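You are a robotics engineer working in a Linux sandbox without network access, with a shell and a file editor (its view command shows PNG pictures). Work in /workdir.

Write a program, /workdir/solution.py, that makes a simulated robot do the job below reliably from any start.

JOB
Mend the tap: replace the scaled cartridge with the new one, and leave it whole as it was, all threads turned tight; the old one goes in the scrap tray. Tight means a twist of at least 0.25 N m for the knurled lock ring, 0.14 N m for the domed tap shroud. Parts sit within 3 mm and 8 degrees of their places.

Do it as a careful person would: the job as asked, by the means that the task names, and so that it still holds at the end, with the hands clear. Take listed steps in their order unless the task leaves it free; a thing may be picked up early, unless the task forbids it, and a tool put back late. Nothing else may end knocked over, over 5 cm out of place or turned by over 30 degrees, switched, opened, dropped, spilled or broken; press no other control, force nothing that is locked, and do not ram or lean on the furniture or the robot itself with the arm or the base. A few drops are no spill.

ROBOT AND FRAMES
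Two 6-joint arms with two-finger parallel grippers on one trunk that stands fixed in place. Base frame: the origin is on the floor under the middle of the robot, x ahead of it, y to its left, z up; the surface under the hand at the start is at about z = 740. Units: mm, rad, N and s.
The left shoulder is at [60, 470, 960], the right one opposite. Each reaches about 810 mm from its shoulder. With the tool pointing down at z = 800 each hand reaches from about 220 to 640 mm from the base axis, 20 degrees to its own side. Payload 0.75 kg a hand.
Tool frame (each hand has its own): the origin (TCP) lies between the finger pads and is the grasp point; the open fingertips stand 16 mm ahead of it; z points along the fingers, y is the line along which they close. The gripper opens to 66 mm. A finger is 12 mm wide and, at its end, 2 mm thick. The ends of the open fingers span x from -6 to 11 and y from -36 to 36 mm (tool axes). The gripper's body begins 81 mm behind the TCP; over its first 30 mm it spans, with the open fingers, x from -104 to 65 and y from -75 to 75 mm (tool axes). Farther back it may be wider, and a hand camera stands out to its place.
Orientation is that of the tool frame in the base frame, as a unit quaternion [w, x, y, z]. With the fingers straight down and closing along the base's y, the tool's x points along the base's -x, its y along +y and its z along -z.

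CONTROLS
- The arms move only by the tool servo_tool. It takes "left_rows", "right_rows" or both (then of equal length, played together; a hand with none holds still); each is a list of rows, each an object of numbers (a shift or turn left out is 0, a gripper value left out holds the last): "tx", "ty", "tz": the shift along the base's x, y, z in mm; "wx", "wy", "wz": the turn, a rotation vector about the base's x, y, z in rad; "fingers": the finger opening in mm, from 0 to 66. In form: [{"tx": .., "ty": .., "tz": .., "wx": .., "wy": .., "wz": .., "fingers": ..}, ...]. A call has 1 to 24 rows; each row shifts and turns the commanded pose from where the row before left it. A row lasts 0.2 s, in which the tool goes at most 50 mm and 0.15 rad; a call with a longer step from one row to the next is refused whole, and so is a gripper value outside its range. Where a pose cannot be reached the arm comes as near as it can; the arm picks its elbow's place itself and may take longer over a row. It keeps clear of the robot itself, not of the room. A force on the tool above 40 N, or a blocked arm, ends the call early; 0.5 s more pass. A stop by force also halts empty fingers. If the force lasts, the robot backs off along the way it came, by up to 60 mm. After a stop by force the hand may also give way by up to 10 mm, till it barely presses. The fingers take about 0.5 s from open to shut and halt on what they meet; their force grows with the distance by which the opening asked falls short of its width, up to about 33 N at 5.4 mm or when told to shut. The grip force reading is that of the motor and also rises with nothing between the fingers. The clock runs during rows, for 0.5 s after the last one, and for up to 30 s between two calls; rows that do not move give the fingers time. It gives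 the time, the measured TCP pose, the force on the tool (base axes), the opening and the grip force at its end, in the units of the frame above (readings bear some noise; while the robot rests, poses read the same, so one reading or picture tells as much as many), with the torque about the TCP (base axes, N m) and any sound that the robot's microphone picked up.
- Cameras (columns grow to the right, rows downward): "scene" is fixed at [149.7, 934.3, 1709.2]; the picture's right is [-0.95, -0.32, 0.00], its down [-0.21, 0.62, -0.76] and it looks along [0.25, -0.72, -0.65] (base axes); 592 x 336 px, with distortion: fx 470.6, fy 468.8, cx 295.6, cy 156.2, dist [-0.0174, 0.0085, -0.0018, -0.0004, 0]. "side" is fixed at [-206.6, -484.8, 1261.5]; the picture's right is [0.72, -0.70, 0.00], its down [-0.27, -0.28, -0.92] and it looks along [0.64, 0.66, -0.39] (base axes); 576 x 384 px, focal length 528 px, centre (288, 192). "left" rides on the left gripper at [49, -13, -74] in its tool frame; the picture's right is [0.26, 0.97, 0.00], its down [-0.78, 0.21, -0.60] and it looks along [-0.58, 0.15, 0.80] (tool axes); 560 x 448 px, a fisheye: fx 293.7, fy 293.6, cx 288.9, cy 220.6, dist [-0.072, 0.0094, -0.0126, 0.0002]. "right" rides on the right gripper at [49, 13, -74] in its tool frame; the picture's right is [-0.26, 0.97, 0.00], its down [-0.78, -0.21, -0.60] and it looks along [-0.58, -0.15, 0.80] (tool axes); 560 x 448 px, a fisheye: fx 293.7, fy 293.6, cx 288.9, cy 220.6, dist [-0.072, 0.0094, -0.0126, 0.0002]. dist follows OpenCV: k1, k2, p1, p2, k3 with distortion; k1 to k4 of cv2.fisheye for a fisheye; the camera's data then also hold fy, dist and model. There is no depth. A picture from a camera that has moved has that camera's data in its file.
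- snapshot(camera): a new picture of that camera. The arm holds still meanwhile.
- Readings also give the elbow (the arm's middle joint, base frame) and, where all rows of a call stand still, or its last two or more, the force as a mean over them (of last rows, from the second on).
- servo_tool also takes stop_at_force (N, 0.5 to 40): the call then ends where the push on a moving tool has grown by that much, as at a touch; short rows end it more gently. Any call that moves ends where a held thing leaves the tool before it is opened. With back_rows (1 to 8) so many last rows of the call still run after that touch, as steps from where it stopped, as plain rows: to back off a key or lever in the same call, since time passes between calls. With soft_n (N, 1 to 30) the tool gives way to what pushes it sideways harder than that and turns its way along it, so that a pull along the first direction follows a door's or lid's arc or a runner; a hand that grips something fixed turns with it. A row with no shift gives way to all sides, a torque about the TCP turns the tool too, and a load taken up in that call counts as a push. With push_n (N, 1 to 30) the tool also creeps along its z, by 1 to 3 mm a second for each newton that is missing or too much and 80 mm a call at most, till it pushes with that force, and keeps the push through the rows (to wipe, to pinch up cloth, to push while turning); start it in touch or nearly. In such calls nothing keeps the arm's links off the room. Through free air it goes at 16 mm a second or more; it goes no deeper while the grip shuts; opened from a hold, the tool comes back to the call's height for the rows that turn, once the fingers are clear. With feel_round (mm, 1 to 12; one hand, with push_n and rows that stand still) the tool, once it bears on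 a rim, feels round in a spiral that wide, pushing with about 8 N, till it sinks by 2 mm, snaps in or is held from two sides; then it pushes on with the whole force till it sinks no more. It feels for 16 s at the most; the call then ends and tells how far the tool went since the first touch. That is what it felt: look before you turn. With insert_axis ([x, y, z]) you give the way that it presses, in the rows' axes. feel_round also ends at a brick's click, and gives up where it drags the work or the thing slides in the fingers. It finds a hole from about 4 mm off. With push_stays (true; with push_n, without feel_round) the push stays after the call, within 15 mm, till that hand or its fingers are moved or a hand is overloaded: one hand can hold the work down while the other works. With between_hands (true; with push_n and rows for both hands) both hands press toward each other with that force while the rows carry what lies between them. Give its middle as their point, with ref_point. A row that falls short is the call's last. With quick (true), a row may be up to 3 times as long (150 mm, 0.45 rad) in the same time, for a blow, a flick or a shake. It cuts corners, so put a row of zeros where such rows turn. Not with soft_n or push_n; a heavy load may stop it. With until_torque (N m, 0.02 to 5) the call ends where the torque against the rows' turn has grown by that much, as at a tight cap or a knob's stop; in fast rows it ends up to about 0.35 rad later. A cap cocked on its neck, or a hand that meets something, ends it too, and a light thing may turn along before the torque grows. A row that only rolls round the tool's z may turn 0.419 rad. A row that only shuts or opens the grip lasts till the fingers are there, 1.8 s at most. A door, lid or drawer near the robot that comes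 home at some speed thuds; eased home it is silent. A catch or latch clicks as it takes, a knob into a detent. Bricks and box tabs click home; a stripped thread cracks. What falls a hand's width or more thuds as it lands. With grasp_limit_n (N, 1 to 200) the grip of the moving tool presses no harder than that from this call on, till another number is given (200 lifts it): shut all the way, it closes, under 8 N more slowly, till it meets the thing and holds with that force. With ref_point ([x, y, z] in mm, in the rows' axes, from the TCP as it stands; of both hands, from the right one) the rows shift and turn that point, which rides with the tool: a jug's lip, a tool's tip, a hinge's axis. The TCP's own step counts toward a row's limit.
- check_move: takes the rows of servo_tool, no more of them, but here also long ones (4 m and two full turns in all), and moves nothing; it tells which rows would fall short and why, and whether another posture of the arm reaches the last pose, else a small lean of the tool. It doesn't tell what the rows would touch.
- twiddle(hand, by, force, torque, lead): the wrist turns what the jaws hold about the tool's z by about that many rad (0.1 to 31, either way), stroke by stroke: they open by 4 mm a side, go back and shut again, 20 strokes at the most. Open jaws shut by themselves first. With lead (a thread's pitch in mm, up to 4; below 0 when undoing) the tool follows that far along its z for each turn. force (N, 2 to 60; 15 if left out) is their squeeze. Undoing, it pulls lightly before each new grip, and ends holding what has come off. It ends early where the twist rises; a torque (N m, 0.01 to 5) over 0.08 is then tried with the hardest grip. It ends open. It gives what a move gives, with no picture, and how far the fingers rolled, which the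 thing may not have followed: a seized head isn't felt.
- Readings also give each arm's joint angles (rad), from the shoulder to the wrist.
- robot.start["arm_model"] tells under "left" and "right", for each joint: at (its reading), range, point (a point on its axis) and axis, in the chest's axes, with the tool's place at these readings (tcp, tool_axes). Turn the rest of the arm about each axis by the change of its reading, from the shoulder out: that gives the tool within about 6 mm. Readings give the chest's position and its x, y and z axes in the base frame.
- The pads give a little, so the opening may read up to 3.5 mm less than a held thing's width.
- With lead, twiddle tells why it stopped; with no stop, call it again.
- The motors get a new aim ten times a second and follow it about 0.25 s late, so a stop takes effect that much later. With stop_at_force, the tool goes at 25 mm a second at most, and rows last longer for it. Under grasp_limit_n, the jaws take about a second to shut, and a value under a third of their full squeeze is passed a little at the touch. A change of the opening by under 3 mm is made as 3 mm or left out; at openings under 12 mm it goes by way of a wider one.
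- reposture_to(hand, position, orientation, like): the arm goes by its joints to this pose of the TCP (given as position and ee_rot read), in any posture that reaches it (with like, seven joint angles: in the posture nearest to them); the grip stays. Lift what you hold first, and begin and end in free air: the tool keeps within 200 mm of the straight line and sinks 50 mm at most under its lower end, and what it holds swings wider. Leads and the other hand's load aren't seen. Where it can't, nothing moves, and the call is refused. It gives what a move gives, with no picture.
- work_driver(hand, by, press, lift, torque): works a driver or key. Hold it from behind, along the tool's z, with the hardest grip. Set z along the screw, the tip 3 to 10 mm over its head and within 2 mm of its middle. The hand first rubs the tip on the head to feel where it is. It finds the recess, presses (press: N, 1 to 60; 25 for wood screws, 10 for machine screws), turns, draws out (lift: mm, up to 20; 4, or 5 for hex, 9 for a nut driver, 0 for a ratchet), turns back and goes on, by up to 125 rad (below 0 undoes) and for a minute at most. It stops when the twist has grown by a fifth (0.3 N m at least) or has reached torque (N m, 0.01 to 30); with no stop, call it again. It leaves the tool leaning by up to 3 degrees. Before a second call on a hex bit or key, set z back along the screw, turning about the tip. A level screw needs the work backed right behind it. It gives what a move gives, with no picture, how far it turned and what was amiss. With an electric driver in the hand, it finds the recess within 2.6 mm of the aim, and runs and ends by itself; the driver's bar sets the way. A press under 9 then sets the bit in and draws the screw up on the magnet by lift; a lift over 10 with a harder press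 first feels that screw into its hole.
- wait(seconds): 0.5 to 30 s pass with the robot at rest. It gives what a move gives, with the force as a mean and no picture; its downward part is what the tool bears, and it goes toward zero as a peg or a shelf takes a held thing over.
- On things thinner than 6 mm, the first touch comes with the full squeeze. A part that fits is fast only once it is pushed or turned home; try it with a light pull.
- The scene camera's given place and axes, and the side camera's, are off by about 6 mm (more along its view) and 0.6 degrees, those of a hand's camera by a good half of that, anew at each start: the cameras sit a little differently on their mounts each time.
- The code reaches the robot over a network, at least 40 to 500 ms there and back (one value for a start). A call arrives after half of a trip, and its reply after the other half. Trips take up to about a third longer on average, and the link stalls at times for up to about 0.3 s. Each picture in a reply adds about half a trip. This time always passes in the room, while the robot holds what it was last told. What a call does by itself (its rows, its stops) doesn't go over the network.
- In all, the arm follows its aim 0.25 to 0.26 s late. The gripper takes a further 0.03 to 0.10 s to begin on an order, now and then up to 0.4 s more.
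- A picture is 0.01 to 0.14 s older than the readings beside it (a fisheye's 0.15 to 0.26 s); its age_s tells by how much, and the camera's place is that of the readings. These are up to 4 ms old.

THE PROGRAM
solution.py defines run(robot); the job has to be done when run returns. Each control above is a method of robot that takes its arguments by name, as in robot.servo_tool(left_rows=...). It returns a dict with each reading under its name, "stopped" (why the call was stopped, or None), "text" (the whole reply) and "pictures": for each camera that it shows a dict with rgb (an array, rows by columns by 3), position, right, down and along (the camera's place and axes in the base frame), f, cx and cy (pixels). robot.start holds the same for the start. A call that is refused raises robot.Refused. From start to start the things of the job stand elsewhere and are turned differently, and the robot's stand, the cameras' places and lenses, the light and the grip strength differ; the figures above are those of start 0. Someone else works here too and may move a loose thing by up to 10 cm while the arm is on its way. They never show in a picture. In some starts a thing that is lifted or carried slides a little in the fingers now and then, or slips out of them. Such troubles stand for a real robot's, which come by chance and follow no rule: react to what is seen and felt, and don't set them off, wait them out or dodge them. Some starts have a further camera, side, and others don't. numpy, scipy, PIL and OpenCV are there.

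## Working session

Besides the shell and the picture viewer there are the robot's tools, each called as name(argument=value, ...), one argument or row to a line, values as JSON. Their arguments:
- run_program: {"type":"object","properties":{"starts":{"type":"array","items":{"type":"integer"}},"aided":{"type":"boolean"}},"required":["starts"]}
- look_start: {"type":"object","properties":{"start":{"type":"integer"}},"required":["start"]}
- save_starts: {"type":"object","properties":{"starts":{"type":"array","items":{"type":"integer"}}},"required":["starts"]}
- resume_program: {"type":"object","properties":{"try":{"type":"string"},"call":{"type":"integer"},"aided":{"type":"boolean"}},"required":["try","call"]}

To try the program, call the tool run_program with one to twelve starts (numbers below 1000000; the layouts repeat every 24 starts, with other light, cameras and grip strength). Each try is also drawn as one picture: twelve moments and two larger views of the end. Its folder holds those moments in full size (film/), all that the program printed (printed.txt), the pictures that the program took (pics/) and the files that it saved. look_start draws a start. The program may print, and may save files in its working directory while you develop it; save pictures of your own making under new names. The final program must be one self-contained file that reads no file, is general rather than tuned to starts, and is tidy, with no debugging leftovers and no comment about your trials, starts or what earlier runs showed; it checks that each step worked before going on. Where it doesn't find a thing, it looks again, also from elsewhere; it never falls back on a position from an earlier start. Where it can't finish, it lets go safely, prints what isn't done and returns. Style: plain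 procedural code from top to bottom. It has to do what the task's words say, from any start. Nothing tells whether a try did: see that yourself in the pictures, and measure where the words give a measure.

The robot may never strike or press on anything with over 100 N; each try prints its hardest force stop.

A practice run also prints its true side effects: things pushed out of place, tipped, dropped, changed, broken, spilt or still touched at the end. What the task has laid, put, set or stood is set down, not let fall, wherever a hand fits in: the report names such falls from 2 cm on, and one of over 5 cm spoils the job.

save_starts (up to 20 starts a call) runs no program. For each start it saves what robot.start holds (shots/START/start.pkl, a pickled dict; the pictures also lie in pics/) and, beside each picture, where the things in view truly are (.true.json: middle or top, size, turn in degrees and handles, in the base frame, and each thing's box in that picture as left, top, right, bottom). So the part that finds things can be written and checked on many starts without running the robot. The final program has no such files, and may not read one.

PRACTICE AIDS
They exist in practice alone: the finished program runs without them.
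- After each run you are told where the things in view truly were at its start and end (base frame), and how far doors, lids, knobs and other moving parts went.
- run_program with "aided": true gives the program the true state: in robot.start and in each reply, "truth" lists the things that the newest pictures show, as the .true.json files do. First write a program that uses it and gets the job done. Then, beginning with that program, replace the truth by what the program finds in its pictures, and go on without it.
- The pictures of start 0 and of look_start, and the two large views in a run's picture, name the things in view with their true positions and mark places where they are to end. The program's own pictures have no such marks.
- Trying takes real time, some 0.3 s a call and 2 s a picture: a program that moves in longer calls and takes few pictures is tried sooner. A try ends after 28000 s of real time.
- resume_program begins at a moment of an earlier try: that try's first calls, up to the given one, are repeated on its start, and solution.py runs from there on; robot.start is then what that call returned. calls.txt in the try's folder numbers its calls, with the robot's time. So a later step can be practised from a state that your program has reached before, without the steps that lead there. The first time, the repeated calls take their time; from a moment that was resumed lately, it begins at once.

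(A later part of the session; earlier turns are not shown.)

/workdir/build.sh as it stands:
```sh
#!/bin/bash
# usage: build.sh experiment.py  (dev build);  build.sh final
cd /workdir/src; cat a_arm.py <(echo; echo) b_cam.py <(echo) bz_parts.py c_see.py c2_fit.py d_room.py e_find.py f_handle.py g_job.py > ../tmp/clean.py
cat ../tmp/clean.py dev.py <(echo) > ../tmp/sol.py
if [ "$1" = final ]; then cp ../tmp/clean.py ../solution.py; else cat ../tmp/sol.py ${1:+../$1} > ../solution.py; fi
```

```bash
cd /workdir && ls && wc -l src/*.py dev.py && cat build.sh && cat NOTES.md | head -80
```

```text
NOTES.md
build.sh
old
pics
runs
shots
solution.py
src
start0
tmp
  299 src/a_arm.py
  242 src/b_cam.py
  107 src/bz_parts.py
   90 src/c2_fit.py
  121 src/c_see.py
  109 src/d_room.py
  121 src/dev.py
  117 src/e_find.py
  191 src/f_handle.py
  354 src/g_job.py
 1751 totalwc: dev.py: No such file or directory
```

```bash
cd /workdir && cat src/a_arm.py src/b_cam.py
```

```text
"""Mend the mixer tap: strip it, swap the cartridge, and build it up again.

Lengths are in mm and angles in rad. Poses are true ones: the program first
measures the errors of the arm and its camera against the pattern of the table.
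"""
from itertools import combinations, product
from types import SimpleNamespace

import cv2
import numpy as np
from scipy.spatial.transform import Rotation

# ---------------------------------------------------------------- the robot
HANDS = ("left", "right")
SIDE = {"left": -1, "right": 1}
TABLE = 740.0
UP = np.array([0.0, 0.0, 1.0])
DOWN = np.diag([-1.0, 1.0, -1.0])
LINKS = np.array([[0, 0, 0], [59.55, 0, 300], [300, 0, 0], [0, 0, 0], [0, 0, 0], [199.8, 0, 0]])
JOINT_LOW = np.array([-3.0, -1.7, 0.40, -1.5, 0.3, -2.9])
JOINT_HIGH = np.array([3.0, 1.17, 3.0, 1.5, 2.05, 2.9])
DEAD_BAND = np.array([5.5, 15.0, 9.0, 1.5, 2.0, 5.0]) / 1000   # friction holds a joint this far from its aim
TIP = 16.0                                                     # fingertips ahead of the TCP
PAD_X = 3.0                                                    # middle of the pads, along the tool's x
OPEN = 66.0
REACH = 597.0                                                  # from shoulder to wrist, with the elbow still bent

S = SimpleNamespace()   # all that is known in this run


class Trouble(Exception):
    """A step that could not be done."""


def turn(vector):
    return cv2.Rodrigues(np.asarray(vector, float))[0]


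def turn_vector(matrix):
    return Rotation.from_matrix(matrix).as_rotvec()


def about_z(angle):
    return turn(UP * angle)


def wrap(angle, period=2 * np.pi):
    return (angle + period / 2) % period - period / 2


def at(xy, z):
    return np.array([xy[0], xy[1], z], float)


def heading(angle):
    return np.array([np.cos(angle), np.sin(angle), 0.0])


def bearing(vector):
    return np.arctan2(vector[1], vector[0])


def unit(vector):
    return vector / (np.linalg.norm(vector) + 1e-12)


def apart(a, b):
    return np.hypot(a[0] - b[0], a[1] - b[1])


# ---------------------------------------------------------------- kinematics
def forward(hand, q):
    """Tool position, tool axes and Jacobian of the ideal arm."""
    side = SIDE[hand]
    axes = np.array([[0, 0, side], [0, 1, 0], [0, 1, 0], [side, 0, 0], [0, 1, 0], [side, 0, 0]])
    p, R, points, directions = S.shoulder[hand], np.eye(3), [], []
    for axis, link, angle in zip(axes, LINKS, q - np.array([0, 0, np.pi / 2, 0, 0, 0])):
        points.append(p)
        directions.append(R @ axis)
        R = R @ turn(axis * angle)
        p = p + R @ link
    jacobian = np.r_[np.cross(directions, p - np.array(points)).T, np.transpose(directions)]
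    return p, R @ np.array([[0, 0, 1], [0, 1, 0], [-1, 0, 0]]), jacobian


def inverse(hand, p, R, q):
    """Joint angles of the ideal arm for a pose, near q."""
    q, weight = np.array(q, float), np.array([1, 1, 1, 200, 200, 200])
    for _ in range(60):
        here, axes, jacobian = forward(hand, q)
        error = np.r_[p - here, turn_vector(R @ axes.T)] * weight
        if np.linalg.norm(error) < 0.01:
            break
        jacobian = jacobian * weight[:, None]
        step = np.linalg.solve(jacobian.T @ jacobian + 20 * np.eye(6), jacobian.T @ error)
        q += step * min(1, 0.3 / (abs(step).max() + 1e-9))
        q[2] = max(q[2], 0.22)
    return q


def read_pose(hand):
    w, x, y, z = S.reading[hand + "_ee_rot"]
    return np.array(S.reading[hand + "_position"], float), Rotation.from_quat([x, y, z, w]).as_matrix()


def joints(hand):
    return inverse(hand, *read_pose(hand), np.delete(S.reading[hand + "_joint angles"], 2))


def true_pose(hand, q, errors):
    """The errors: six joint offsets, the camera's shift and turn, the shoulder's shift and turn (mm, mrad)."""
    p, R, _ = forward(hand, q + errors[:6] / 1000)
    lean, shoulder = turn(errors[15:] / 1000), S.shoulder[hand]
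    return shoulder + errors[12:15] + lean @ (p - shoulder), lean @ R


def tool(hand):
    return true_pose(hand, joints(hand), S.errors[hand])


def joints_for(hand, p, R, near):
    """The joint readings at which the tool truly has this pose."""
    errors, shoulder = S.errors[hand], S.shoulder[hand]
    lean, offsets = turn(errors[15:] / 1000).T, errors[:6] / 1000
    return inverse(hand, shoulder + lean @ (p - shoulder - errors[12:15]), lean @ R, near + offsets) - offsets


def outward(hand, xy):
    return bearing(at(xy, 0) - S.shoulder[hand])


def hand_axes(hand, xy, roll=0.0, lean=0.0):
    """Fingers down, rolled out of the plane of the arm and leaning away from the hand's camera."""
    return about_z(outward(hand, xy) + roll) @ turn([0, -lean, 0]) @ DOWN


def posture(hand, p, R):
    """The joint readings for a pose with the elbow up and the forearm unrolled."""
    side, out = SIDE[hand], outward(hand, p - 200 * R[:, 2])
    roll = wrap(np.arctan2(R[1, 1], R[0, 1]) - np.pi / 2 - out)
    return joints_for(hand, p, R, np.array([side * out, 0.6, 1.1, 0, 1.3, -side * roll]))


def stretch(hand, p, R):
    return np.linalg.norm(p - 200 * R[:, 2] - S.shoulder[hand])


def within_reach(hand, p, R, point=np.zeros(3)):
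    """A pose, leant about a point of the tool as far as it takes for the wrist to get there."""
    pivot, hinge = p + R @ point, heading(outward(hand, p) - np.pi / 2)
    for _ in range(150):
        if stretch(hand, p, R) < REACH:
            break
        R = turn(0.004 * hinge) @ R
        p = pivot - R @ point
    return p, R


def strain(hand, p, R):
    """How much a pose twists the wrist and stretches the arm; infinite if it is out of reach."""
    if stretch(hand, p, R) > REACH:
        return np.inf
    q = posture(hand, p, R)
    if np.any(q < JOINT_LOW) or np.any(q > JOINT_HIGH) or np.linalg.norm(true_pose(hand, q, S.errors[hand])[0] - p) > 0.5:
        return np.inf
    return 0.1 * abs(q[5]) + 0.2 * abs(q[3]) + 0.01 * max(0, stretch(hand, p, R) - 550)


# ---------------------------------------------------------------- motion
def servo(hand, rows, **options):
    for first in range(0, len(rows), 24):
        try:
            S.reading = S.robot.servo_tool(**{hand + "_rows": rows[first:first + 24]}, **options)
        except S.robot.Refused:
            S.aim[hand] = joints(hand)
            raise Trouble("a move was refused")
        S.snapped |= "snap" in S.reading["text"]
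        if S.reading["stopped"]:
            S.aim[hand] = joints(hand)
            if "left the tool" in S.reading["stopped"]:
                raise Trouble("the part slipped out of the fingers")
            break
    return S.reading["stopped"]


def row(shift, spin=(0, 0, 0)):
    return dict(zip(("tx", "ty", "tz", "wx", "wy", "wz"), map(float, (*shift, *spin))))


def command(hand, q):
    """The pose that has to be commanded for the joints to be drawn to q in spite of their weight."""
    radius = 306 * np.sin(q[1] + 0.196) + 300 * np.sin(q[1] + q[2])
    return forward(hand, q - np.array([0, 0.07 * (radius - 200), 0, 0, 14, 0]) / 1000)[:2]


def aim_along(hand, aims, rest=1, **options):
    """Lead the joints' aims through these angles. The arm follows them as far as friction and contact let it."""
    poses, rows = [command(hand, q) for q in [S.aim[hand], *aims]], []
    for (p0, R0), (p1, R1) in zip(poses, poses[1:]):
        shift, spin = p1 - p0, turn_vector(R1 @ R0.T)
        only_rolls = np.linalg.norm(shift) < 1e-6 and np.linalg.norm(np.cross(spin, R0[:, 2])) < 1e-6
        pieces = int(max(np.linalg.norm(shift) / 49, np.linalg.norm(spin) / (0.41 if only_rolls else 0.148))) + 1
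        rows += [row(shift.round(5) / pieces, spin / pieces)] * pieces
    S.aim[hand] = aims[-1]
    return servo(hand, rows + [{}] * rest, **options)


def follow(hand, path, rest=1, free=True, **options):
    """Lead the joints along a path, a row for each point, taking up their dead bands as they reverse.

    In free air the place where the joints end tells anew where their aims lie.
    """
    q = first = joints(hand)
    slack, aims = np.clip(S.aim[hand] - q, -DEAD_BAND, DEAD_BAND), []
    for ahead in path:
        moving = abs(ahead - q) * len(path) > 0.0004
        slack = np.where(moving, DEAD_BAND * np.sign(ahead - q), slack * 0.7 ** (1 / len(path)))
        if not aims and len(path) > 1:
            aims.append(q + slack)
        q = ahead
        aims.append(q + slack)
    stopped = aim_along(hand, aims, rest, **options)
    if free and stopped:
        raise Trouble("the %s arm was stopped on its way" % hand)
    if free:
        lag = np.clip(S.aim[hand] - joints(hand), -DEAD_BAND, DEAD_BAND)
        S.aim[hand] = joints(hand) + np.where(abs(q - first) > 0.06, slack, lag)
    return stopped


def way(hand, p, R, step):
    """Poses, so many mm apart at the most, on the straight way to a pose. They turn the way that the wrist allows."""
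    q, (p0, R0) = joints(hand), tool(hand)
    roll = wrap(bearing(R[:, 1]) - bearing(R0[:, 1]))
    if abs(roll) > 1.0:
        goal = posture(hand, p, R)
        expected = SIDE[hand] * ((goal[0] - q[0]) - (goal[5] - q[5]))
        roll = expected + wrap(roll - expected)
    lean = turn_vector(R @ (about_z(roll) @ R0).T)
    count = int(max(np.linalg.norm(p - p0) / step, (abs(roll) + np.linalg.norm(lean)) / 0.135)) + 1
    return [(p0 + share * (p - p0), turn(share * lean) @ about_z(share * roll) @ R0) for share in np.arange(1, count + 1) / count]


def trace(hand, poses, **options):
    path, pivot = [joints(hand)], S.load[hand].held[0] if S.load[hand] else np.zeros(3)
    for p, R in poses:
        path.append(joints_for(hand, *within_reach(hand, p, R, pivot), path[-1]))
    return follow(hand, path[1:], **options)


def move(hand, p, R=None, step=35.0, **options):
    return trace(hand, way(hand, p, tool(hand)[1] if R is None else R, step), **options)


def trim(hand, p, R, point=np.zeros(3), across=0.6, along=1.0, angle=0.016, tries=10):
    """Close in on a pose in free air, above all with this point of the tool.

    The wrist, which sticks least, makes the finest steps.
    """
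    (p, R), weight = within_reach(hand, p, R, point), np.array([1, 1, 0.5, 30, 30, 30])
    for _ in range(tries):
        here, axes = tool(hand)
        error = np.r_[p + R @ point - here - axes @ point, turn_vector(R @ axes.T)]
        if np.hypot(*error[:2]) < across and abs(error[2]) < along and np.linalg.norm(error[3:]) < angle:
            return True
        q = joints(hand)
        jacobian = forward(hand, q)[2]
        jacobian[:3] += np.cross(jacobian[3:].T, axes @ point).T
        for used in ([3, 4, 5], [2, 3, 4, 5], [0, 2, 3, 4, 5], [0, 1, 2, 3, 4, 5]):
            step = np.zeros(6)
            step[used] = np.linalg.lstsq(jacobian[:, used] * weight[:, None], error * weight, rcond=0.004)[0]
            left = error - jacobian @ step
            if abs(left[2]) < 0.7 * along and np.linalg.norm(left[3:]) < 0.7 * angle:
                break
        follow(hand, [q + 0.85 * step])
    return False


def spin(hand, angle, step=2.8, rest=1, **options):
    """Roll the wrist alone, anticlockwise as seen from above."""
    roll = np.array([0, 0, 0, 0, 0, -SIDE[hand] * angle])
    count = int(np.ceil(abs(angle) / step))
    return aim_along(hand, [S.aim[hand] + roll * (k + 1) / count for k in range(count)], rest, **options)


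def relax(hand):
    """Stop pressing on whatever the hand or its load touches."""
    aim_along(hand, [joints(hand)], rest=2)


def set_fingers(hand, opening, **options):
    servo(hand, [{"fingers": float(np.clip(opening, 0, OPEN))}, {}], **options)
    return width_of(hand)


def width_of(hand):
    return S.reading[hand + "_grip_width"]


# ---------------------------------------------------------------- cameras
TABLE_COLOUR = np.float32([100, 145, 150])
CHART_ORIGIN = np.array([160, -380])     # the chart of the table's pattern has one pixel a mm
CHART_SIZE = (600, 980)
ERROR_SPREAD = np.r_[20, 15, 15, 50, 40, 50, [4] * 3, [7] * 3, 15, 15, 5, 8, 8, 1]


def given_pose(picture):
    u, _, v = np.linalg.svd(np.array([picture["right"], picture["down"], picture["along"]], float).T)
    return np.array(picture["position"], float), u @ v


def camera_pose(hand, q, errors):
    p, R = true_pose(hand, q, errors)
    offset, axes = S.mount[hand]
    return p + R @ (offset + errors[6:9]), R @ turn(errors[9:12] / 1000) @ axes


def lens(picture, points):
    """Pixels of points that are given in the camera's axes."""
    x, y, z = np.moveaxis(np.asarray(points, float), -1, 0)
    k = picture.get("dist", np.zeros(5))
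    if picture.get("model") == "fisheye":
        radius = np.hypot(x, y) + 1e-9
        angle = np.minimum(np.arctan2(radius, z), 1.3)
        scale = angle * np.polyval([k[3], k[2], k[1], k[0], 1], angle ** 2) / radius
    else:
        z = np.maximum(z, 1)
        scale = np.polyval([k[1], k[0], 1], np.minimum((x * x + y * y) / z ** 2, 2)) / z
    return np.stack([picture["f"] * x * scale + picture["cx"],
                     picture.get("fy", picture["f"]) * y * scale + picture["cy"]], -1)


def project(view, points):
    return lens(view.picture, (np.asarray(points, float) - view.p) @ view.R)


def sample(image, pixels, outside=0.0):
    """Values of an image at a two-dimensional array of pixels."""
    pixels = pixels.astype(np.float32)
    return cv2.remap(image, pixels[..., 0], pixels[..., 1], cv2.INTER_LINEAR, borderValue=(outside,) * 3)


def blur(image, sigma):
    return cv2.GaussianBlur(image.astype(np.float32), (0, 0), sigma)


def make_view(picture, p, R):
    """A picture with its pose; the colours are scaled so that the table always looks the same."""
    rgb = picture["rgb"].astype(np.float32)
    pixels = blur(rgb, 2)[::3, ::3].reshape(-1, 3) + 1
    pixels = pixels[pixels.sum(1) > 0.6 * np.percentile(pixels.sum(1), 75)]
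    pixels = pixels[abs(np.log(pixels[:, 2] / pixels[:, 1])) < 0.25]
    teal = np.log(pixels[:, 1] * pixels[:, 2] / pixels[:, 0] ** 2) / 2
    rgb *= TABLE_COLOUR / np.median(pixels[teal > np.percentile(teal, 90) - 0.15], 0)
    r, g, b = np.moveaxis(np.log((blur(rgb, 1.5) + 3) / (TABLE_COLOUR + 3)), -1, 0)
    other = (abs(r - (g + b) / 2) > 0.2) | (abs(b - g) > 0.1) | (g < -0.6) | (g > 0.4)
    _, labels, stats, _ = cv2.connectedComponentsWithStats(other.astype(np.uint8))
    bare = (~other | (stats[:, 4] < 80)[labels]).astype(np.float32)
    return SimpleNamespace(picture=picture, p=p, R=R, rgb=rgb, bare=bare, maps={})


def snap(hand):
    picture = S.robot.snapshot(camera=hand)["pictures"][hand]
    p, R = given_pose(picture)
    if hand not in S.mount:
        tcp, axes = read_pose(hand)
        S.mount[hand] = ((p - tcp) @ axes, axes.T @ R)
    offset, axes = S.mount[hand]
    q = inverse(hand, p - R @ axes.T @ offset, R @ axes.T, joints(hand))
    view = make_view(picture, *camera_pose(hand, q, S.errors[hand]))
    view.hand, view.q, view.opening = hand, q, width_of(hand)
    return view


# ---------------------------------------------------------------- the table's pattern as a ruler
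def table_pixels(view):
    """For each cell of the chart its pixel in the view, and how finely the view resolves it."""
    cells = np.stack(np.meshgrid(*(np.arange(0, n, 4) + 1.5 for n in CHART_SIZE), indexing="ij"), -1) + CHART_ORIGIN
    local = (np.dstack([cells, np.full(cells.shape[:2], TABLE)]) - view.p) @ view.R
    distance = np.linalg.norm(local, axis=2)
    grain = distance ** 2 / (view.p[2] - TABLE) / view.picture["f"]
    fineness = (local[..., 2] > 0.5 * distance) * (grain < 2.4) / (0.6 + grain ** 2)
    return (cv2.resize(a.astype(np.float32), CHART_SIZE[::-1]) for a in (lens(view.picture, local), fineness))


def table_pattern(view):
    """The mottling of the bare table as seen from above, and a weight for each cell."""
    pixels, fineness = table_pixels(view)
    inner = cv2.erode(view.bare, np.ones((7, 7)), borderType=cv2.BORDER_CONSTANT, borderValue=0)
    mask = ((sample(inner, pixels) > 0.9) & (fineness > 0.05)).astype(np.float32)
    grey = sample(blur(np.log(view.rgb @ np.float32([0.5, 0.3, 0.2]) + 5), 0.5), pixels) * mask
    fine, broad = (blur(grey, sigma) / (blur(mask, sigma) + 1e-4) for sigma in (1.2, 5))
    return np.clip(fine - broad, -0.05, 0.08) * mask, fineness * mask


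def match_patterns(first, second, reach, half=16, spacing=20):
    """Pairs of table points at which two patterns show the same patch."""
    shared = cv2.blur(((first[1] > 0) & (second[1] > 0)).astype(np.float32), (2 * half + 1,) * 2)
    wide, pairs = half + reach, []
    for i, j in np.argwhere(shared[wide:-wide:spacing, wide:-wide:spacing] > 0.93) * spacing + wide:
        score = cv2.matchTemplate(second[0][i - wide:i + wide + 1, j - wide:j + wide + 1],
                                  first[0][i - half:i + half + 1, j - half:j + half + 1], cv2.TM_CCOEFF_NORMED)
        a, b = np.unravel_index(score.argmax(), score.shape)
        if score[a, b] < 0.5 or not (0 < a < 2 * reach and 0 < b < 2 * reach):
            continue
        shift = [k - reach + (s[2] - s[0]) / (2 * (2 * s[1] - s[0] - s[2]) + 1e-9)
                 for k, s in ((a, score[a - 1:a + 2, b]), (b, score[a, b - 1:b + 2]))]
        pairs.append([[i, j], [i + shift[0], j + shift[1]]])
    pairs = np.reshape(pairs, (-1, 2, 2)) + CHART_ORIGIN
    return np.dstack([pairs, np.full((len(pairs), 2), TABLE)])


def on_table(p, R, rays):
    rays = rays @ R.T
    return (p + rays * (TABLE - p[2]) / rays[:, 2:])[:, :2]


def robust_fit(misfit, prior, start, scales):
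    """Least squares in which misfits beyond a scale, which shrinks from round to round, count little."""
    x = np.array(start, float)
    for scale in scales:
        r = np.r_[misfit(x), prior(x)]
        slopes = np.array([np.r_[misfit(x + step), prior(x + step)] - r for step in np.eye(len(x)) * 1e-3]).T * 1e3
        weight = 1 / (1 + (r / scale) ** 2)
        weight[len(r) - len(prior(x)):] = 1
        x -= np.linalg.solve(slopes.T @ (slopes * weight[:, None]) + 1e-9 * np.eye(len(x)), slopes.T @ (weight * r))
    return x


def tie_views(view, others, reach, count=4):
    """Lines of sight to the same table points, between a view and those that overlap it most."""
    pattern = table_pattern(view)
    patterns = [table_pattern(other) for other in others]
    overlap = [((pattern[1] > 0) & (second[1] > 0)).sum() for second in patterns]
    ties = []
    for k in np.argsort(overlap)[::-1][:count]:
        pairs = match_patterns(pattern, patterns[k], reach, spacing=28)
        other = others[k]
        ties.append((view, other, (pairs[:, 0] - view.p) @ view.R, (pairs[:, 1] - other.p) @ other.R))
    return ties


def finger_edges(hand, views):
    """Lines of sight to the end edges of the open fingers, each with the side that it belongs to."""
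    grey = blur(np.percentile([view.rgb.mean(2) for view in views], 60, axis=0), 0.8)
    offset, axes = S.mount[hand]
    errors, found = S.errors[hand], []
    offset, axes = offset + errors[6:9], turn(errors[9:12] / 1000) @ axes
    for side in (-1, 1):
        x, y = np.meshgrid(np.linspace(1.5, 5.5, 5), side * np.arange(29, 38, 0.05), indexing="ij")
        rays = (np.dstack([x, y, np.full(x.shape, TIP)]) - offset) @ axes
        profile = sample(grey, lens(views[0].picture, rays)).mean(0)
        fall = np.clip(profile[:-8] - profile[8:], 0, None)
        fall = np.clip(fall - 0.6 * fall.max(), 0, None)
        found.append((side, rays[2, 4 + int(round(fall @ np.arange(len(fall)) / (fall.sum() + 1e-9)))]))
    return found


def tie_gaps(ties, poses):
    """How far apart tied lines of sight meet the table, if some views had these poses."""
    return np.concatenate([on_table(*poses.get(id(a), (a.p, a.R)), rays_a) - on_table(*poses.get(id(b), (b.p, b.R)), rays_b)
                           for a, b, rays_a, rays_b in ties]).ravel()


def fit_errors(hand, views, ties, edges, scales):
    """Find the arm's errors from the table points that its views share."""
    def misfit(errors):
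        return tie_gaps(ties, {id(view): camera_pose(hand, view.q, errors) for view in views})

    def prior(errors):
        offset, axes = S.mount[hand][0] + errors[6:9], turn(errors[9:12] / 1000) @ S.mount[hand][1]
        gaps = [offset[1] + (axes @ ray)[1] * (TIP - offset[2]) / (axes @ ray)[2] - side * views[0].opening / 2
                for side, ray in edges]
        return np.r_[1.5 * errors / ERROR_SPREAD, 6 * np.array(gaps)]

    S.errors[hand] = robust_fit(misfit, prior, S.errors[hand], scales)
    for view in views:
        view.p, view.R = camera_pose(hand, view.q, S.errors[hand])


def survey(hand, poses):
    """Take pictures from these poses and refine the arm's errors with each."""
    views = [view for view in S.views if view.hand == hand]
    for p, R in poses:
        move(hand, p, R, rest=3)
        view = snap(hand)
        S.ties[hand] += tie_views(view, views, 26)
        S.views.append(view)
        views.append(view)
        if S.ties[hand]:
            fit_errors(hand, views, S.ties[hand], [], (10, 5, 3, 1.5, 1))


def finish_survey(hand):
    """Match an arm's views closely with each other and with the other arm's, bring in its fingertips, and draw the chart."""
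    views = [view for view in S.views if view.hand == hand]
    foreign = [view for view in S.views if view.hand != hand]
    for reach, far, scales in ((8, 45, (30, 15, 8, 4, 2, 1)), (4, 8, (2, 1, 0.5, 0.5))):
        own = [tie for view in views for tie in tie_views(view, [v for v in views if v is not view], reach)]
        shared = [tie for view in views for tie in tie_views(view, foreign, far, 2)]
        fit_errors(hand, views, own + shared, finger_edges(hand, views), scales)
    for ties in (own, shared) if foreign else (own,):
        agreeing = abs(tie_gaps(ties, {})) < 0.8
        if agreeing.sum() < max(100, 0.6 * len(agreeing)):
            raise Trouble("the %s arm could not be measured against the table" % hand)
    for view in views:
        add_to_chart(view)


def add_to_chart(view):
    pattern, weight = table_pattern(view)
    total = S.chart[1] + weight
    S.chart = ((S.chart[0] * S.chart[1] + pattern * weight) / (total + 1e-9), total)


def look(hand):
    """A new picture from the hand, once it is still, with its pose refined against the chart."""
    servo(hand, [{}])
    view = snap(hand)
    pairs = match_patterns(table_pattern(view), S.chart, 7, spacing=14)
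    if len(pairs) >= 8:
        rays = (pairs[:, 0] - view.p) @ view.R
        drift = robust_fit(
            lambda x: (on_table(view.p + x[:3], turn(x[3:] / 1000) @ view.R, rays) - pairs[:, 1, :2]).ravel(),
            lambda x: x * [1, 1, 1, 0.3, 0.3, 0.3], np.zeros(6), (3, 1, 0.5, 0.5))
        view.p, view.R = view.p + drift[:3], turn(drift[3:] / 1000) @ view.R
    return view


def begin(robot):
    S.robot, S.reading = robot, robot.start
    chest = np.array(robot.start["chest position"], float).round()
    S.shoulder = {hand: chest + robot.start["arm_model"][hand]["point"][1] for hand in HANDS}
    S.errors = {hand: np.zeros(18) for hand in HANDS}
    S.aim = {hand: joints(hand) for hand in HANDS}
    S.ties = {hand: [] for hand in HANDS}
    S.load = {hand: None for hand in HANDS}
    S.mount, S.views, S.working, S.tray, S.snapped = {}, [], "left", None, False
    S.chart = (np.zeros(CHART_SIZE, np.float32), np.zeros(CHART_SIZE, np.float32))
```

```bash
cd /workdir && cat src/bz_parts.py src/c_see.py src/c2_fit.py
```

```text
# ---------------------------------------------------------------- the parts
def make_part(name, colour, profile, boxes=(), pitch=0.0, squeeze=200, tipping=0.3, clear=918, least_colour=0.5, **figures):
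    """A part is a turned profile (radius, height) and some boxes (two corners each).

    Its frame has its origin in the middle of its underside; its x points to the lever's bar or the cartridge's lug.
    seat, entry, clear: the height of its underside when it is home, where it starts to fit closely, and clear of the tap.
    least_colour: so much of it shows its colour at least.
    hold, width, squeeze: the height at which it is gripped, the opening there, and the force that it bears.
    tipping: from this tilt it still falls back onto its underside.
    """
    profile, boxes = np.array(profile, float), np.reshape(boxes, (-1, 2, 3)).astype(float)
    section = cv2.fillPoly(np.zeros((400, 400), np.uint8), [np.int32(profile * 4 + 50)], 1)
    section[:, :50] = section[:, 50:51]
    hull = [circle(r, z, np.arange(0, 6.2, np.pi / 8)) for r, z in profile]
    hull += [[(x, y, z) for x in spaced(*box[:, 0], 12) for y in box[:, 1] for z in box[:, 2]] for box in boxes]
    hull = np.vstack(hull)
    return SimpleNamespace(name=name, colour=colour, profile=profile, boxes=boxes, pitch=pitch, squeeze=squeeze,
                           tipping=tipping, section=cv2.erode(section, np.ones((5, 5))), hull=hull,
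                           clear=clear, least_colour=least_colour,
                           radius=profile[:, 0].max(), height=hull[:, 2].max(), **figures)


def spaced(start, end, spacing):
    count = int(np.linalg.norm(np.subtract(end, start)) / spacing) + 1
    return start + np.multiply.outer((np.arange(count) + 0.5) / count, np.subtract(end, start))


def circle(radius, height, angles):
    return np.stack(np.broadcast_arrays(radius * np.cos(angles), radius * np.sin(angles), height), -1)


CARTRIDGE = dict(profile=[(0, 0), (17.4, 0), (17.4, 8), (17.4, 35), (16.4, 36), (11.9, 36), (11.9, 57), (10.8, 58), (0, 58)],
                 seat=826, entry=856, clear=872, hold=47, width=22.7, tipping=0.15)
STEM, LUG = [(-5, -5, 58), (5, 5, 76.8), (-4, -4, 77.9), (4, 4, 78)], [(16, -4, 20), (20.5, 4, 30)]
OLD = make_part("scaled cartridge", "brown", boxes=STEM, **CARTRIDGE)
NEW = make_part("new cartridge", "blue", boxes=STEM + LUG, **CARTRIDGE)
WASHER = make_part("thrust washer", "white", [(12.3, 0), (19.5, 0), (19.5, 6), (12.3, 6)],
                   seat=862, entry=884, hold=3, width=37.0, squeeze=15, tipping=0.7, least_colour=0.2)
LOCK = make_part("lock ring", "brass", [(21, 0), (23.6, 0), (23.8, 27.7), (12.3, 27.7), (12.3, 23.5), (21, 23.5)],
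                 seat=844.5, entry=868, hold=13, width=46.4, pitch=1.5)
LIMIT = make_part("hot limit ring", "red", [(12.4, 0), (16.9, 0), (16.9, 9), (12.4, 9)],
                  seat=872, entry=884, hold=4.5, width=32.4, squeeze=20, tipping=0.7, least_colour=0.25)
SHROUD = make_part("shroud", "chrome", [(24.5, 0), (26.7, 0), (26.7, 35.3), (22.5, 44.3), (13.3, 47.2), (13.3, 34), (24.5, 34)],
                   seat=840, entry=872, hold=18, width=52.2, pitch=1.0, least_colour=0.22)
LEVER = make_part("lever", "chrome", [(0, 0), (20, 0), (20, 21), (17.2, 25), (0, 25)], [(18, -6.5, 14), (92, 6.5, 22)],
                  seat=889, entry=904, hold=12, width=38.1, tipping=0.75, least_colour=0.45)
STACK = [WASHER, LOCK, LIMIT, SHROUD, LEVER]      # what sits on the cartridge, from the bottom up
PARTS = [OLD, NEW, *STACK]


def middle_of(part, p, R):
    return p + R[..., 2] * part.height / 2


def tilt_of(R):
    return np.arccos(np.clip(R[2, 2], -1, 1))


def inside(part, points):
    """Which of these points of a part's frame lie well within its material."""
    cell = np.clip(np.stack([points[..., 2], np.hypot(points[..., 0], points[..., 1])]) * 4 + 50.5, 0, 399).astype(int)
    within = part.section[cell[0], cell[1]] > 0
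    for low, high in part.boxes:
        within |= np.all((points > low + 0.4) & (points < high - 0.4), -1)
    return within


def outline(part, eye, spacing=2.5):
    """What shows of a part from a point of its frame: edge points with their tangents, and surface points with their area."""
    edges, skin = [], []
    for (r0, z0), (r1, z1) in zip(part.profile, np.roll(part.profile, -1, 0)):
        if r0:
            angles = spaced(0, 2 * np.pi, spacing / r0)
            edges.append(np.c_[circle(r0, z0, angles), circle(1, 0, angles + np.pi / 2)])
        length = np.hypot(z1 - z0, r1 - r0)
        outwards, upwards = (z1 - z0) / length, (r0 - r1) / length
        grazing = (r0 + upwards / outwards * (z0 - eye[2])) / (np.hypot(*eye[:2]) + 1e-9) if outwards > 0 else 2
        for angle in bearing(eye) + np.arccos(grazing) * np.array([-1, 1]) if abs(grazing) < 1 else ():
            line = spaced(circle(r0, z0, angle), circle(r1, z1, angle), spacing)
            edges.append(np.c_[line, np.tile(circle(r1 - r0, z1 - z0, angle) / length, (len(line), 1))])
        rings = spaced((r0, z0), (r1, z1), 2 * spacing)
        for r, z in rings[rings[:, 0] > 0]:
            angles = spaced(0, 2 * np.pi, 2 * spacing / r)
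            area = length / len(rings) * 2 * np.pi * r / len(angles)
            skin.append(np.c_[circle(r, z, angles), area * circle(outwards, upwards, angles)])
    for box in part.boxes:
        for axis, along in enumerate(np.diag(box[1] - box[0])):
            for a, b in ((0, 0), (0, 1), (1, 0), (1, 1)):
                start = box[np.roll([0, a, b], axis), [0, 1, 2]]
                line = spaced(start, start + along, spacing)
                edges.append(np.c_[line, np.tile(np.eye(3)[axis], (len(line), 1))])
    if part is LEVER:
        line = spaced((22, 0, 18), (92, 0, 18), 2 * spacing)
        skin.append(np.c_[line, np.tile(20 * spacing * eye / np.linalg.norm(eye), (len(line), 1))])

    def seen(rows, first):
        rays = (eye - rows[:, :3]) / np.linalg.norm(eye - rows[:, :3], axis=1, keepdims=True)
        steps = np.r_[0:4:0.7, 4:60:1.5]
        return ~inside(part, rows[:, None, :3] + steps[steps >= first, None] * rays[:, None]).any(1), rays

    edges, skin = np.vstack(edges), np.vstack(skin)
    shown, rays = seen(skin, 8 if part is LEVER else 0)
    area = (skin[:, 3:] * rays).sum(1)
    edges, shown = edges[seen(edges, 0)[0]], shown & (area > 0)
    return edges[:, :3], edges[:, 3:], skin[shown, :3], area[shown]


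# ---------------------------------------------------------------- the tap's block and the tray
BLOCK_TOP = 768.0
BLOCK_HALF = np.array([54, 64])
SCREWS = np.array([[42, 52, 0], [42, -52, 0], [-42, 52, 0], [-42, -52, 0]])
TRAY_RIM, TRAY_FLOOR = 762.0, 744.0
TRAY_HALF = np.array([65, 55])


def ramp(value, low, high):
    return np.clip((value - low) / (high - low), 0, 1)


def likeness(view, colour):
    """For each pixel how much it looks like this colour."""
    if colour not in view.maps:
        r, g, b = np.moveaxis(np.log((blur(view.rgb, 0.8) + 8) / 153), -1, 0)
        warm, yellow = r - g, g - b
        grey = ramp(warm, -0.25, -0.17) * ramp(warm, 0.06, -0.02) * ramp(abs(yellow + 0.03), 0.14, 0.08)
        view.maps.update(
            red=ramp(warm, 0.3, 0.45) * ramp(yellow, 0.22, 0.14),
            blue=ramp(yellow, -0.2, -0.35),
            brass=ramp(yellow, 0.08, 0.18) * ramp(yellow - 1.5 * warm, 0.2, 0.35),
            brown=ramp(yellow - 0.3 * warm, 0.03, 0.1) * ramp(warm, -0.15, -0.03) * ramp(yellow - 1.5 * warm, 0.45, 0.3),
            white=np.maximum(grey * ramp(g, 0.0, 0.2), ramp(r, 0.05, 0.15) * ramp(b, 0.15, 0.3)),
            chrome=np.maximum(grey * ramp(g, -1.0, -0.7), ramp(r, 0.0, 0.1) * ramp(b, 0.15, 0.3)))
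    return view.maps[colour]


def plan(view, image, centre, z, half, grain):
    """An image of a view as seen from above on a level plane, with x along the rows and y along the columns."""
    steps = np.arange(-half, half + grain / 2, grain)
    points = np.stack(np.broadcast_arrays(centre[0] + steps[:, None], centre[1] + steps, z), -1)
    ahead = (points - view.p) @ view.R[:, 2] > 0.35 * np.linalg.norm(points - view.p, axis=2)
    return sample(image, project(view, points)) * ahead


def colour_plan(views, colour, centre, z, half, grain):
    """The share of the views of each cell of a plan in which it has this colour."""
    found = sum(plan(view, likeness(view, colour) * unhidden(view), centre, z, half, grain) for view in views)
    return found / np.maximum(sum(plan(view, unhidden(view), centre, z, half, grain) for view in views), 1)


def peak(score, centre, grain):
    """Where a plan's score is highest, finer than its grain, and how high."""
    i, j = np.clip(np.unravel_index(score.argmax(), score.shape), 1, np.array(score.shape) - 2)
    fine = [np.clip((s[2] - s[0]) / (2 * (2 * s[1] - s[0] - s[2]) + 1e-9), -1, 1)
            for s in (score[i - 1:i + 2, j], score[i, j - 1:j + 2])]
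    return np.asarray(centre[:2]) + (np.array([i, j]) + fine - (np.array(score.shape) - 1) / 2) * grain, score[i, j]


def ring_mean(image, inner, outer, grain):
    """For each cell of a plan the mean over a ring round it."""
    steps = np.arange(-int(outer / grain) - 1, int(outer / grain) + 2) * grain
    radius = np.hypot(steps[:, None], steps)
    kernel = np.clip(np.minimum(radius - inner if inner else outer, outer - radius) / grain + 0.5, 0, 1)
    return cv2.filter2D(image.astype(np.float32), -1, kernel / kernel.sum(), borderType=cv2.BORDER_CONSTANT)


def shifted(image, offset, grain):
    """A plan in which each cell holds what lies at this offset from it."""
    matrix = np.float32([[1, 0, -offset[1] / grain], [0, 1, -offset[0] / grain]])
    return cv2.warpAffine(image, matrix, image.shape[::-1])


def find_block(views):
    """Roughly where the tap's wooden block stands, or None."""
    centre = (440, 100)
    xy, score = peak(ring_mean(colour_plan(views, "brown", centre, BLOCK_TOP, 279, 3), 25, 66, 3), centre, 3)
    return xy if score > 0.3 else None


def find_tap(views, near):
    """The tap's axis and its turn (but for a half turn), from the four screws of its block, or None."""
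    def screw_marks(view, centre, half, grain):
        blue, wood = (plan(view, image, centre, BLOCK_TOP + 0.5, half, grain) for image in (view.rgb[..., 2], likeness(view, "brown")))
        pale = ring_mean(blue, 0, 3.5, grain) - ring_mean(blue, 4.5, 7, grain)
        return np.clip(pale / 80, 0, None) * (ring_mean(wood, 6, 8.5, grain) > 0.75)

    marks = sum(screw_marks(view, near, 110, 1) for view in views)
    tries = [(*peak(sum(np.sqrt(shifted(marks, about_z(yaw) @ screw, 1)) for screw in SCREWS), near, 1), yaw)
             for yaw in np.arange(-np.pi / 2, np.pi / 2, 0.03)]
    axis, _, yaw = max(tries, key=lambda found: found[1])
    seen, model = [], []
    for screw in SCREWS:
        expected = axis + (about_z(yaw) @ screw)[:2]
        for view in views:
            marks = screw_marks(view, expected, 13, 0.25)
            place, score = peak(marks, expected, 0.25)
            if score > 0.5 and apart(place, expected) < 3 and cv2.erode(marks, np.ones((5, 5))).max() > 0.75 * score:
                seen.append(place)
                model.append(screw)
    if len({tuple(screw) for screw in model}) < 3:
        return None
    fit = robust_fit(lambda x: (x[:2] + (model @ about_z(x[2] / 1000).T)[:, :2] - seen).ravel(), lambda x: 0 * x,
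                     [*axis, yaw * 1000], (1, 0.5, 0.3))
    return fit[:2], fit[2] / 1000


def find_tray(views):
    """The middle and the turn of the red tray, or None."""
    centre, half = np.array([450, 0]), 400
    red = (colour_plan(views, "red", centre, TRAY_RIM - 4, half, 2) > 0.5).astype(np.uint8)
    for contour in cv2.findContours(cv2.morphologyEx(red, cv2.MORPH_OPEN, np.ones((3, 3))), cv2.RETR_EXTERNAL, cv2.CHAIN_APPROX_SIMPLE)[0]:
        corners = cv2.boxPoints(cv2.minAreaRect(contour))[:, ::-1] * 2 + centre - half
        sides = sorted([corners[1] - corners[0], corners[2] - corners[1]], key=np.linalg.norm, reverse=True)
        if np.all(abs(np.linalg.norm(sides, axis=1) - 2 * TRAY_HALF) < 16):
            return corners.mean(0), bearing(sides[0])
    return None


def lies_on(xy, middle, yaw, half):
    return np.all(abs((at(xy, 0) - at(middle, 0)) @ about_z(yaw))[:2] < half)


def floor_under(xy):
    """The height of the block, the tray's floor or the table."""
    if lies_on(xy, S.axis, S.yaw, BLOCK_HALF):
        return BLOCK_TOP
    return TRAY_FLOOR if S.tray and lies_on(xy, *S.tray, TRAY_HALF) else TABLE


# ---------------------------------------------------------------- fitting a part to pictures
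def unhidden(view):
    """Where the fingers, which are dark and reach in from below, leave the picture free."""
    if "free" not in view.maps:
        dark = (blur(view.rgb, 1.5).max(2) < 78).astype(np.uint8)
        labels = cv2.connectedComponents(cv2.morphologyEx(dark, cv2.MORPH_OPEN, np.ones((21, 21))))[1]
        fingers = np.isin(labels, labels[-1][labels[-1] > 0]).astype(np.uint8)
        fingers = cv2.dilate(fingers, np.ones((31, 31))) & dark
        view.maps["free"] = 1 - cv2.dilate(fingers, np.ones((7, 7))).astype(np.float32)
    return view.maps["free"]


def edge_map(view, sigma):
    """For each pixel the strength of an edge and twice the angle of its normal, as a vector."""
    if sigma not in view.maps:
        level = blur(view.rgb / 150, sigma)
        gx, gy = (cv2.Scharr(level, -1, *order, scale=sigma / 32) for order in ((1, 0), (0, 1)))
        strength = np.sqrt((gx ** 2 + gy ** 2).sum(2)) + 1e-6
        scale = strength * (cv2.dilate(strength, np.ones((2 * int(2 * sigma) + 1,) * 2)) + 0.025)
        view.maps[sigma] = np.dstack([(gx ** 2 - gy ** 2).sum(2), 2 * (gx * gy).sum(2)]) * (unhidden(view) / scale)[..., None]
    return view.maps[sigma]


def evidence(part, views, p, R, sigma):
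    """For each of some similar poses the share of the part's edges that the views show, and the share of its colour."""
    p, R = np.reshape(p, (-1, 3)), np.reshape(R, (-1, 3, 3))
    middle, axes = p.mean(0), R[0]
    found, total = np.zeros((2, len(p))), np.full((2, 1), 1e-6)
    for view in views:
        points, tangents, skin, area = outline(part, (view.p - middle) @ axes, 2.0 if sigma < 1.5 else 4.0)
        ends = [project(view, middle + (points + side * tangents) @ axes.T) for side in (-0.5, 0.5)]
        du, dv = (ends[1] - ends[0]).T
        length = np.hypot(du, dv) + 1e-6
        edges = sample(edge_map(view, sigma), project(view, p[:, None] + points @ R.transpose(0, 2, 1)))
        colour = sample(likeness(view, part.colour) * unhidden(view), project(view, p[:, None] + skin @ R.transpose(0, 2, 1)))
        found += edges[..., 0] @ ((dv * dv - du * du) / length) - edges[..., 1] @ (2 * du * dv / length), colour @ area
        total[0] += length @ sample(unhidden(view) * 0.7 + 0.3, ends[0][None], 0.3)[0]
        total[1] += area.sum()
    return found / total


def refine(part, views, p, R, spread, frame=np.eye(3), sigmas=(2, 2, 2, 1, 1, 1, 1, 1, 1, 1)):
    """The best pose near this one, and its shares. The spread gives shifts and turns about the part's middle, in a frame's axes."""
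    chance = np.random.default_rng(0)
    mean, covariance = np.zeros(6), np.diag(np.square(spread))
    for sigma in sigmas:
        tries = np.vstack([mean, chance.multivariate_normal(mean, covariance, 250)])
        axes = Rotation.from_rotvec(tries[:, 3:] @ frame.T).as_matrix() @ R
        places = middle_of(part, p, R) + tries[:, :3] @ frame.T - axes[..., 2] * part.height / 2
        edges, colour = evidence(part, views, places, axes, sigma)
        score = edges + 0.1 * (sigma - 1) * colour - 0.005 * ((tries / (np.array(spread) + 1e-9)) ** 2).sum(1)
        best = tries[np.argsort(score)[-25:]]
        covariance = 0.25 * covariance + 0.75 * (best - mean).T @ (best - mean) / len(best)
        mean = best.mean(0)
    return SimpleNamespace(p=places[0], R=axes[0], edges=edges[0], colour=colour[0], score=edges[0] + 0.25 * colour[0])


def best_fit(part, views, guesses, spread, frame=np.eye(3), keep=4):
    """The best pose from some guesses, each of which is a list of places with one set of axes."""
    rough = []
    for places, R in guesses:
        edges, colour = evidence(part, views, places, R, 3)
        rough.append((max(edges + 0.3 * colour), places[np.argmax(edges + 0.3 * colour)], R))
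    rough.sort(key=lambda guess: -guess[0])
    return max((refine(part, views, p, R, spread, frame) for _, p, R in rough[:keep]), key=lambda fit: fit.score)


def grid(x, y, z, step=2.0):
    """Shifts by up to so much along three axes."""
    return np.stack(np.meshgrid(*(np.arange(-(reach // step), reach // step + 1) * step for reach in (x, y, z))), -1).reshape(-1, 3)


def stances(part):
    """Axes with which a part may come to rest, lying or leaning."""
    if part is LEVER:
        ways = [np.eye(3), turn([np.pi, 0, 0])] + [turn([0, 0.147, 0]) @ turn([side * np.pi / 2, 0, 0]) for side in (-1, 1)]
        return [about_z(yaw) @ way for way in ways for yaw in np.arange(0, 6.28, 0.13)]
    last = np.pi / 2 if part in (WASHER, LIMIT) else 2.0 if part in (OLD, NEW) else np.pi
    return [about_z(yaw) @ turn([0, tilt, 0]) for tilt in np.arange(0, last + 0.01, np.pi / 8)
            for yaw in spaced(0, 2 * np.pi, 0.25 / (np.sin(tilt) + 0.01))]


def fit_resting(part, views, xy, reach):
    """How a part lies, if it rests anyhow near this point."""
    middles = at(xy, 0) + grid(reach, reach, 0, 3.0)
    middles[:, 2] = [floor_under(middle) for middle in middles]
    guesses = [(middles - at(R[:2, 2] * part.height / 2, (part.hull @ R[2]).min()), R) for R in stances(part)]
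    return best_fit(part, views, guesses, [2, 2, 2, 0.12, 0.12, 0.15], keep=8)
```

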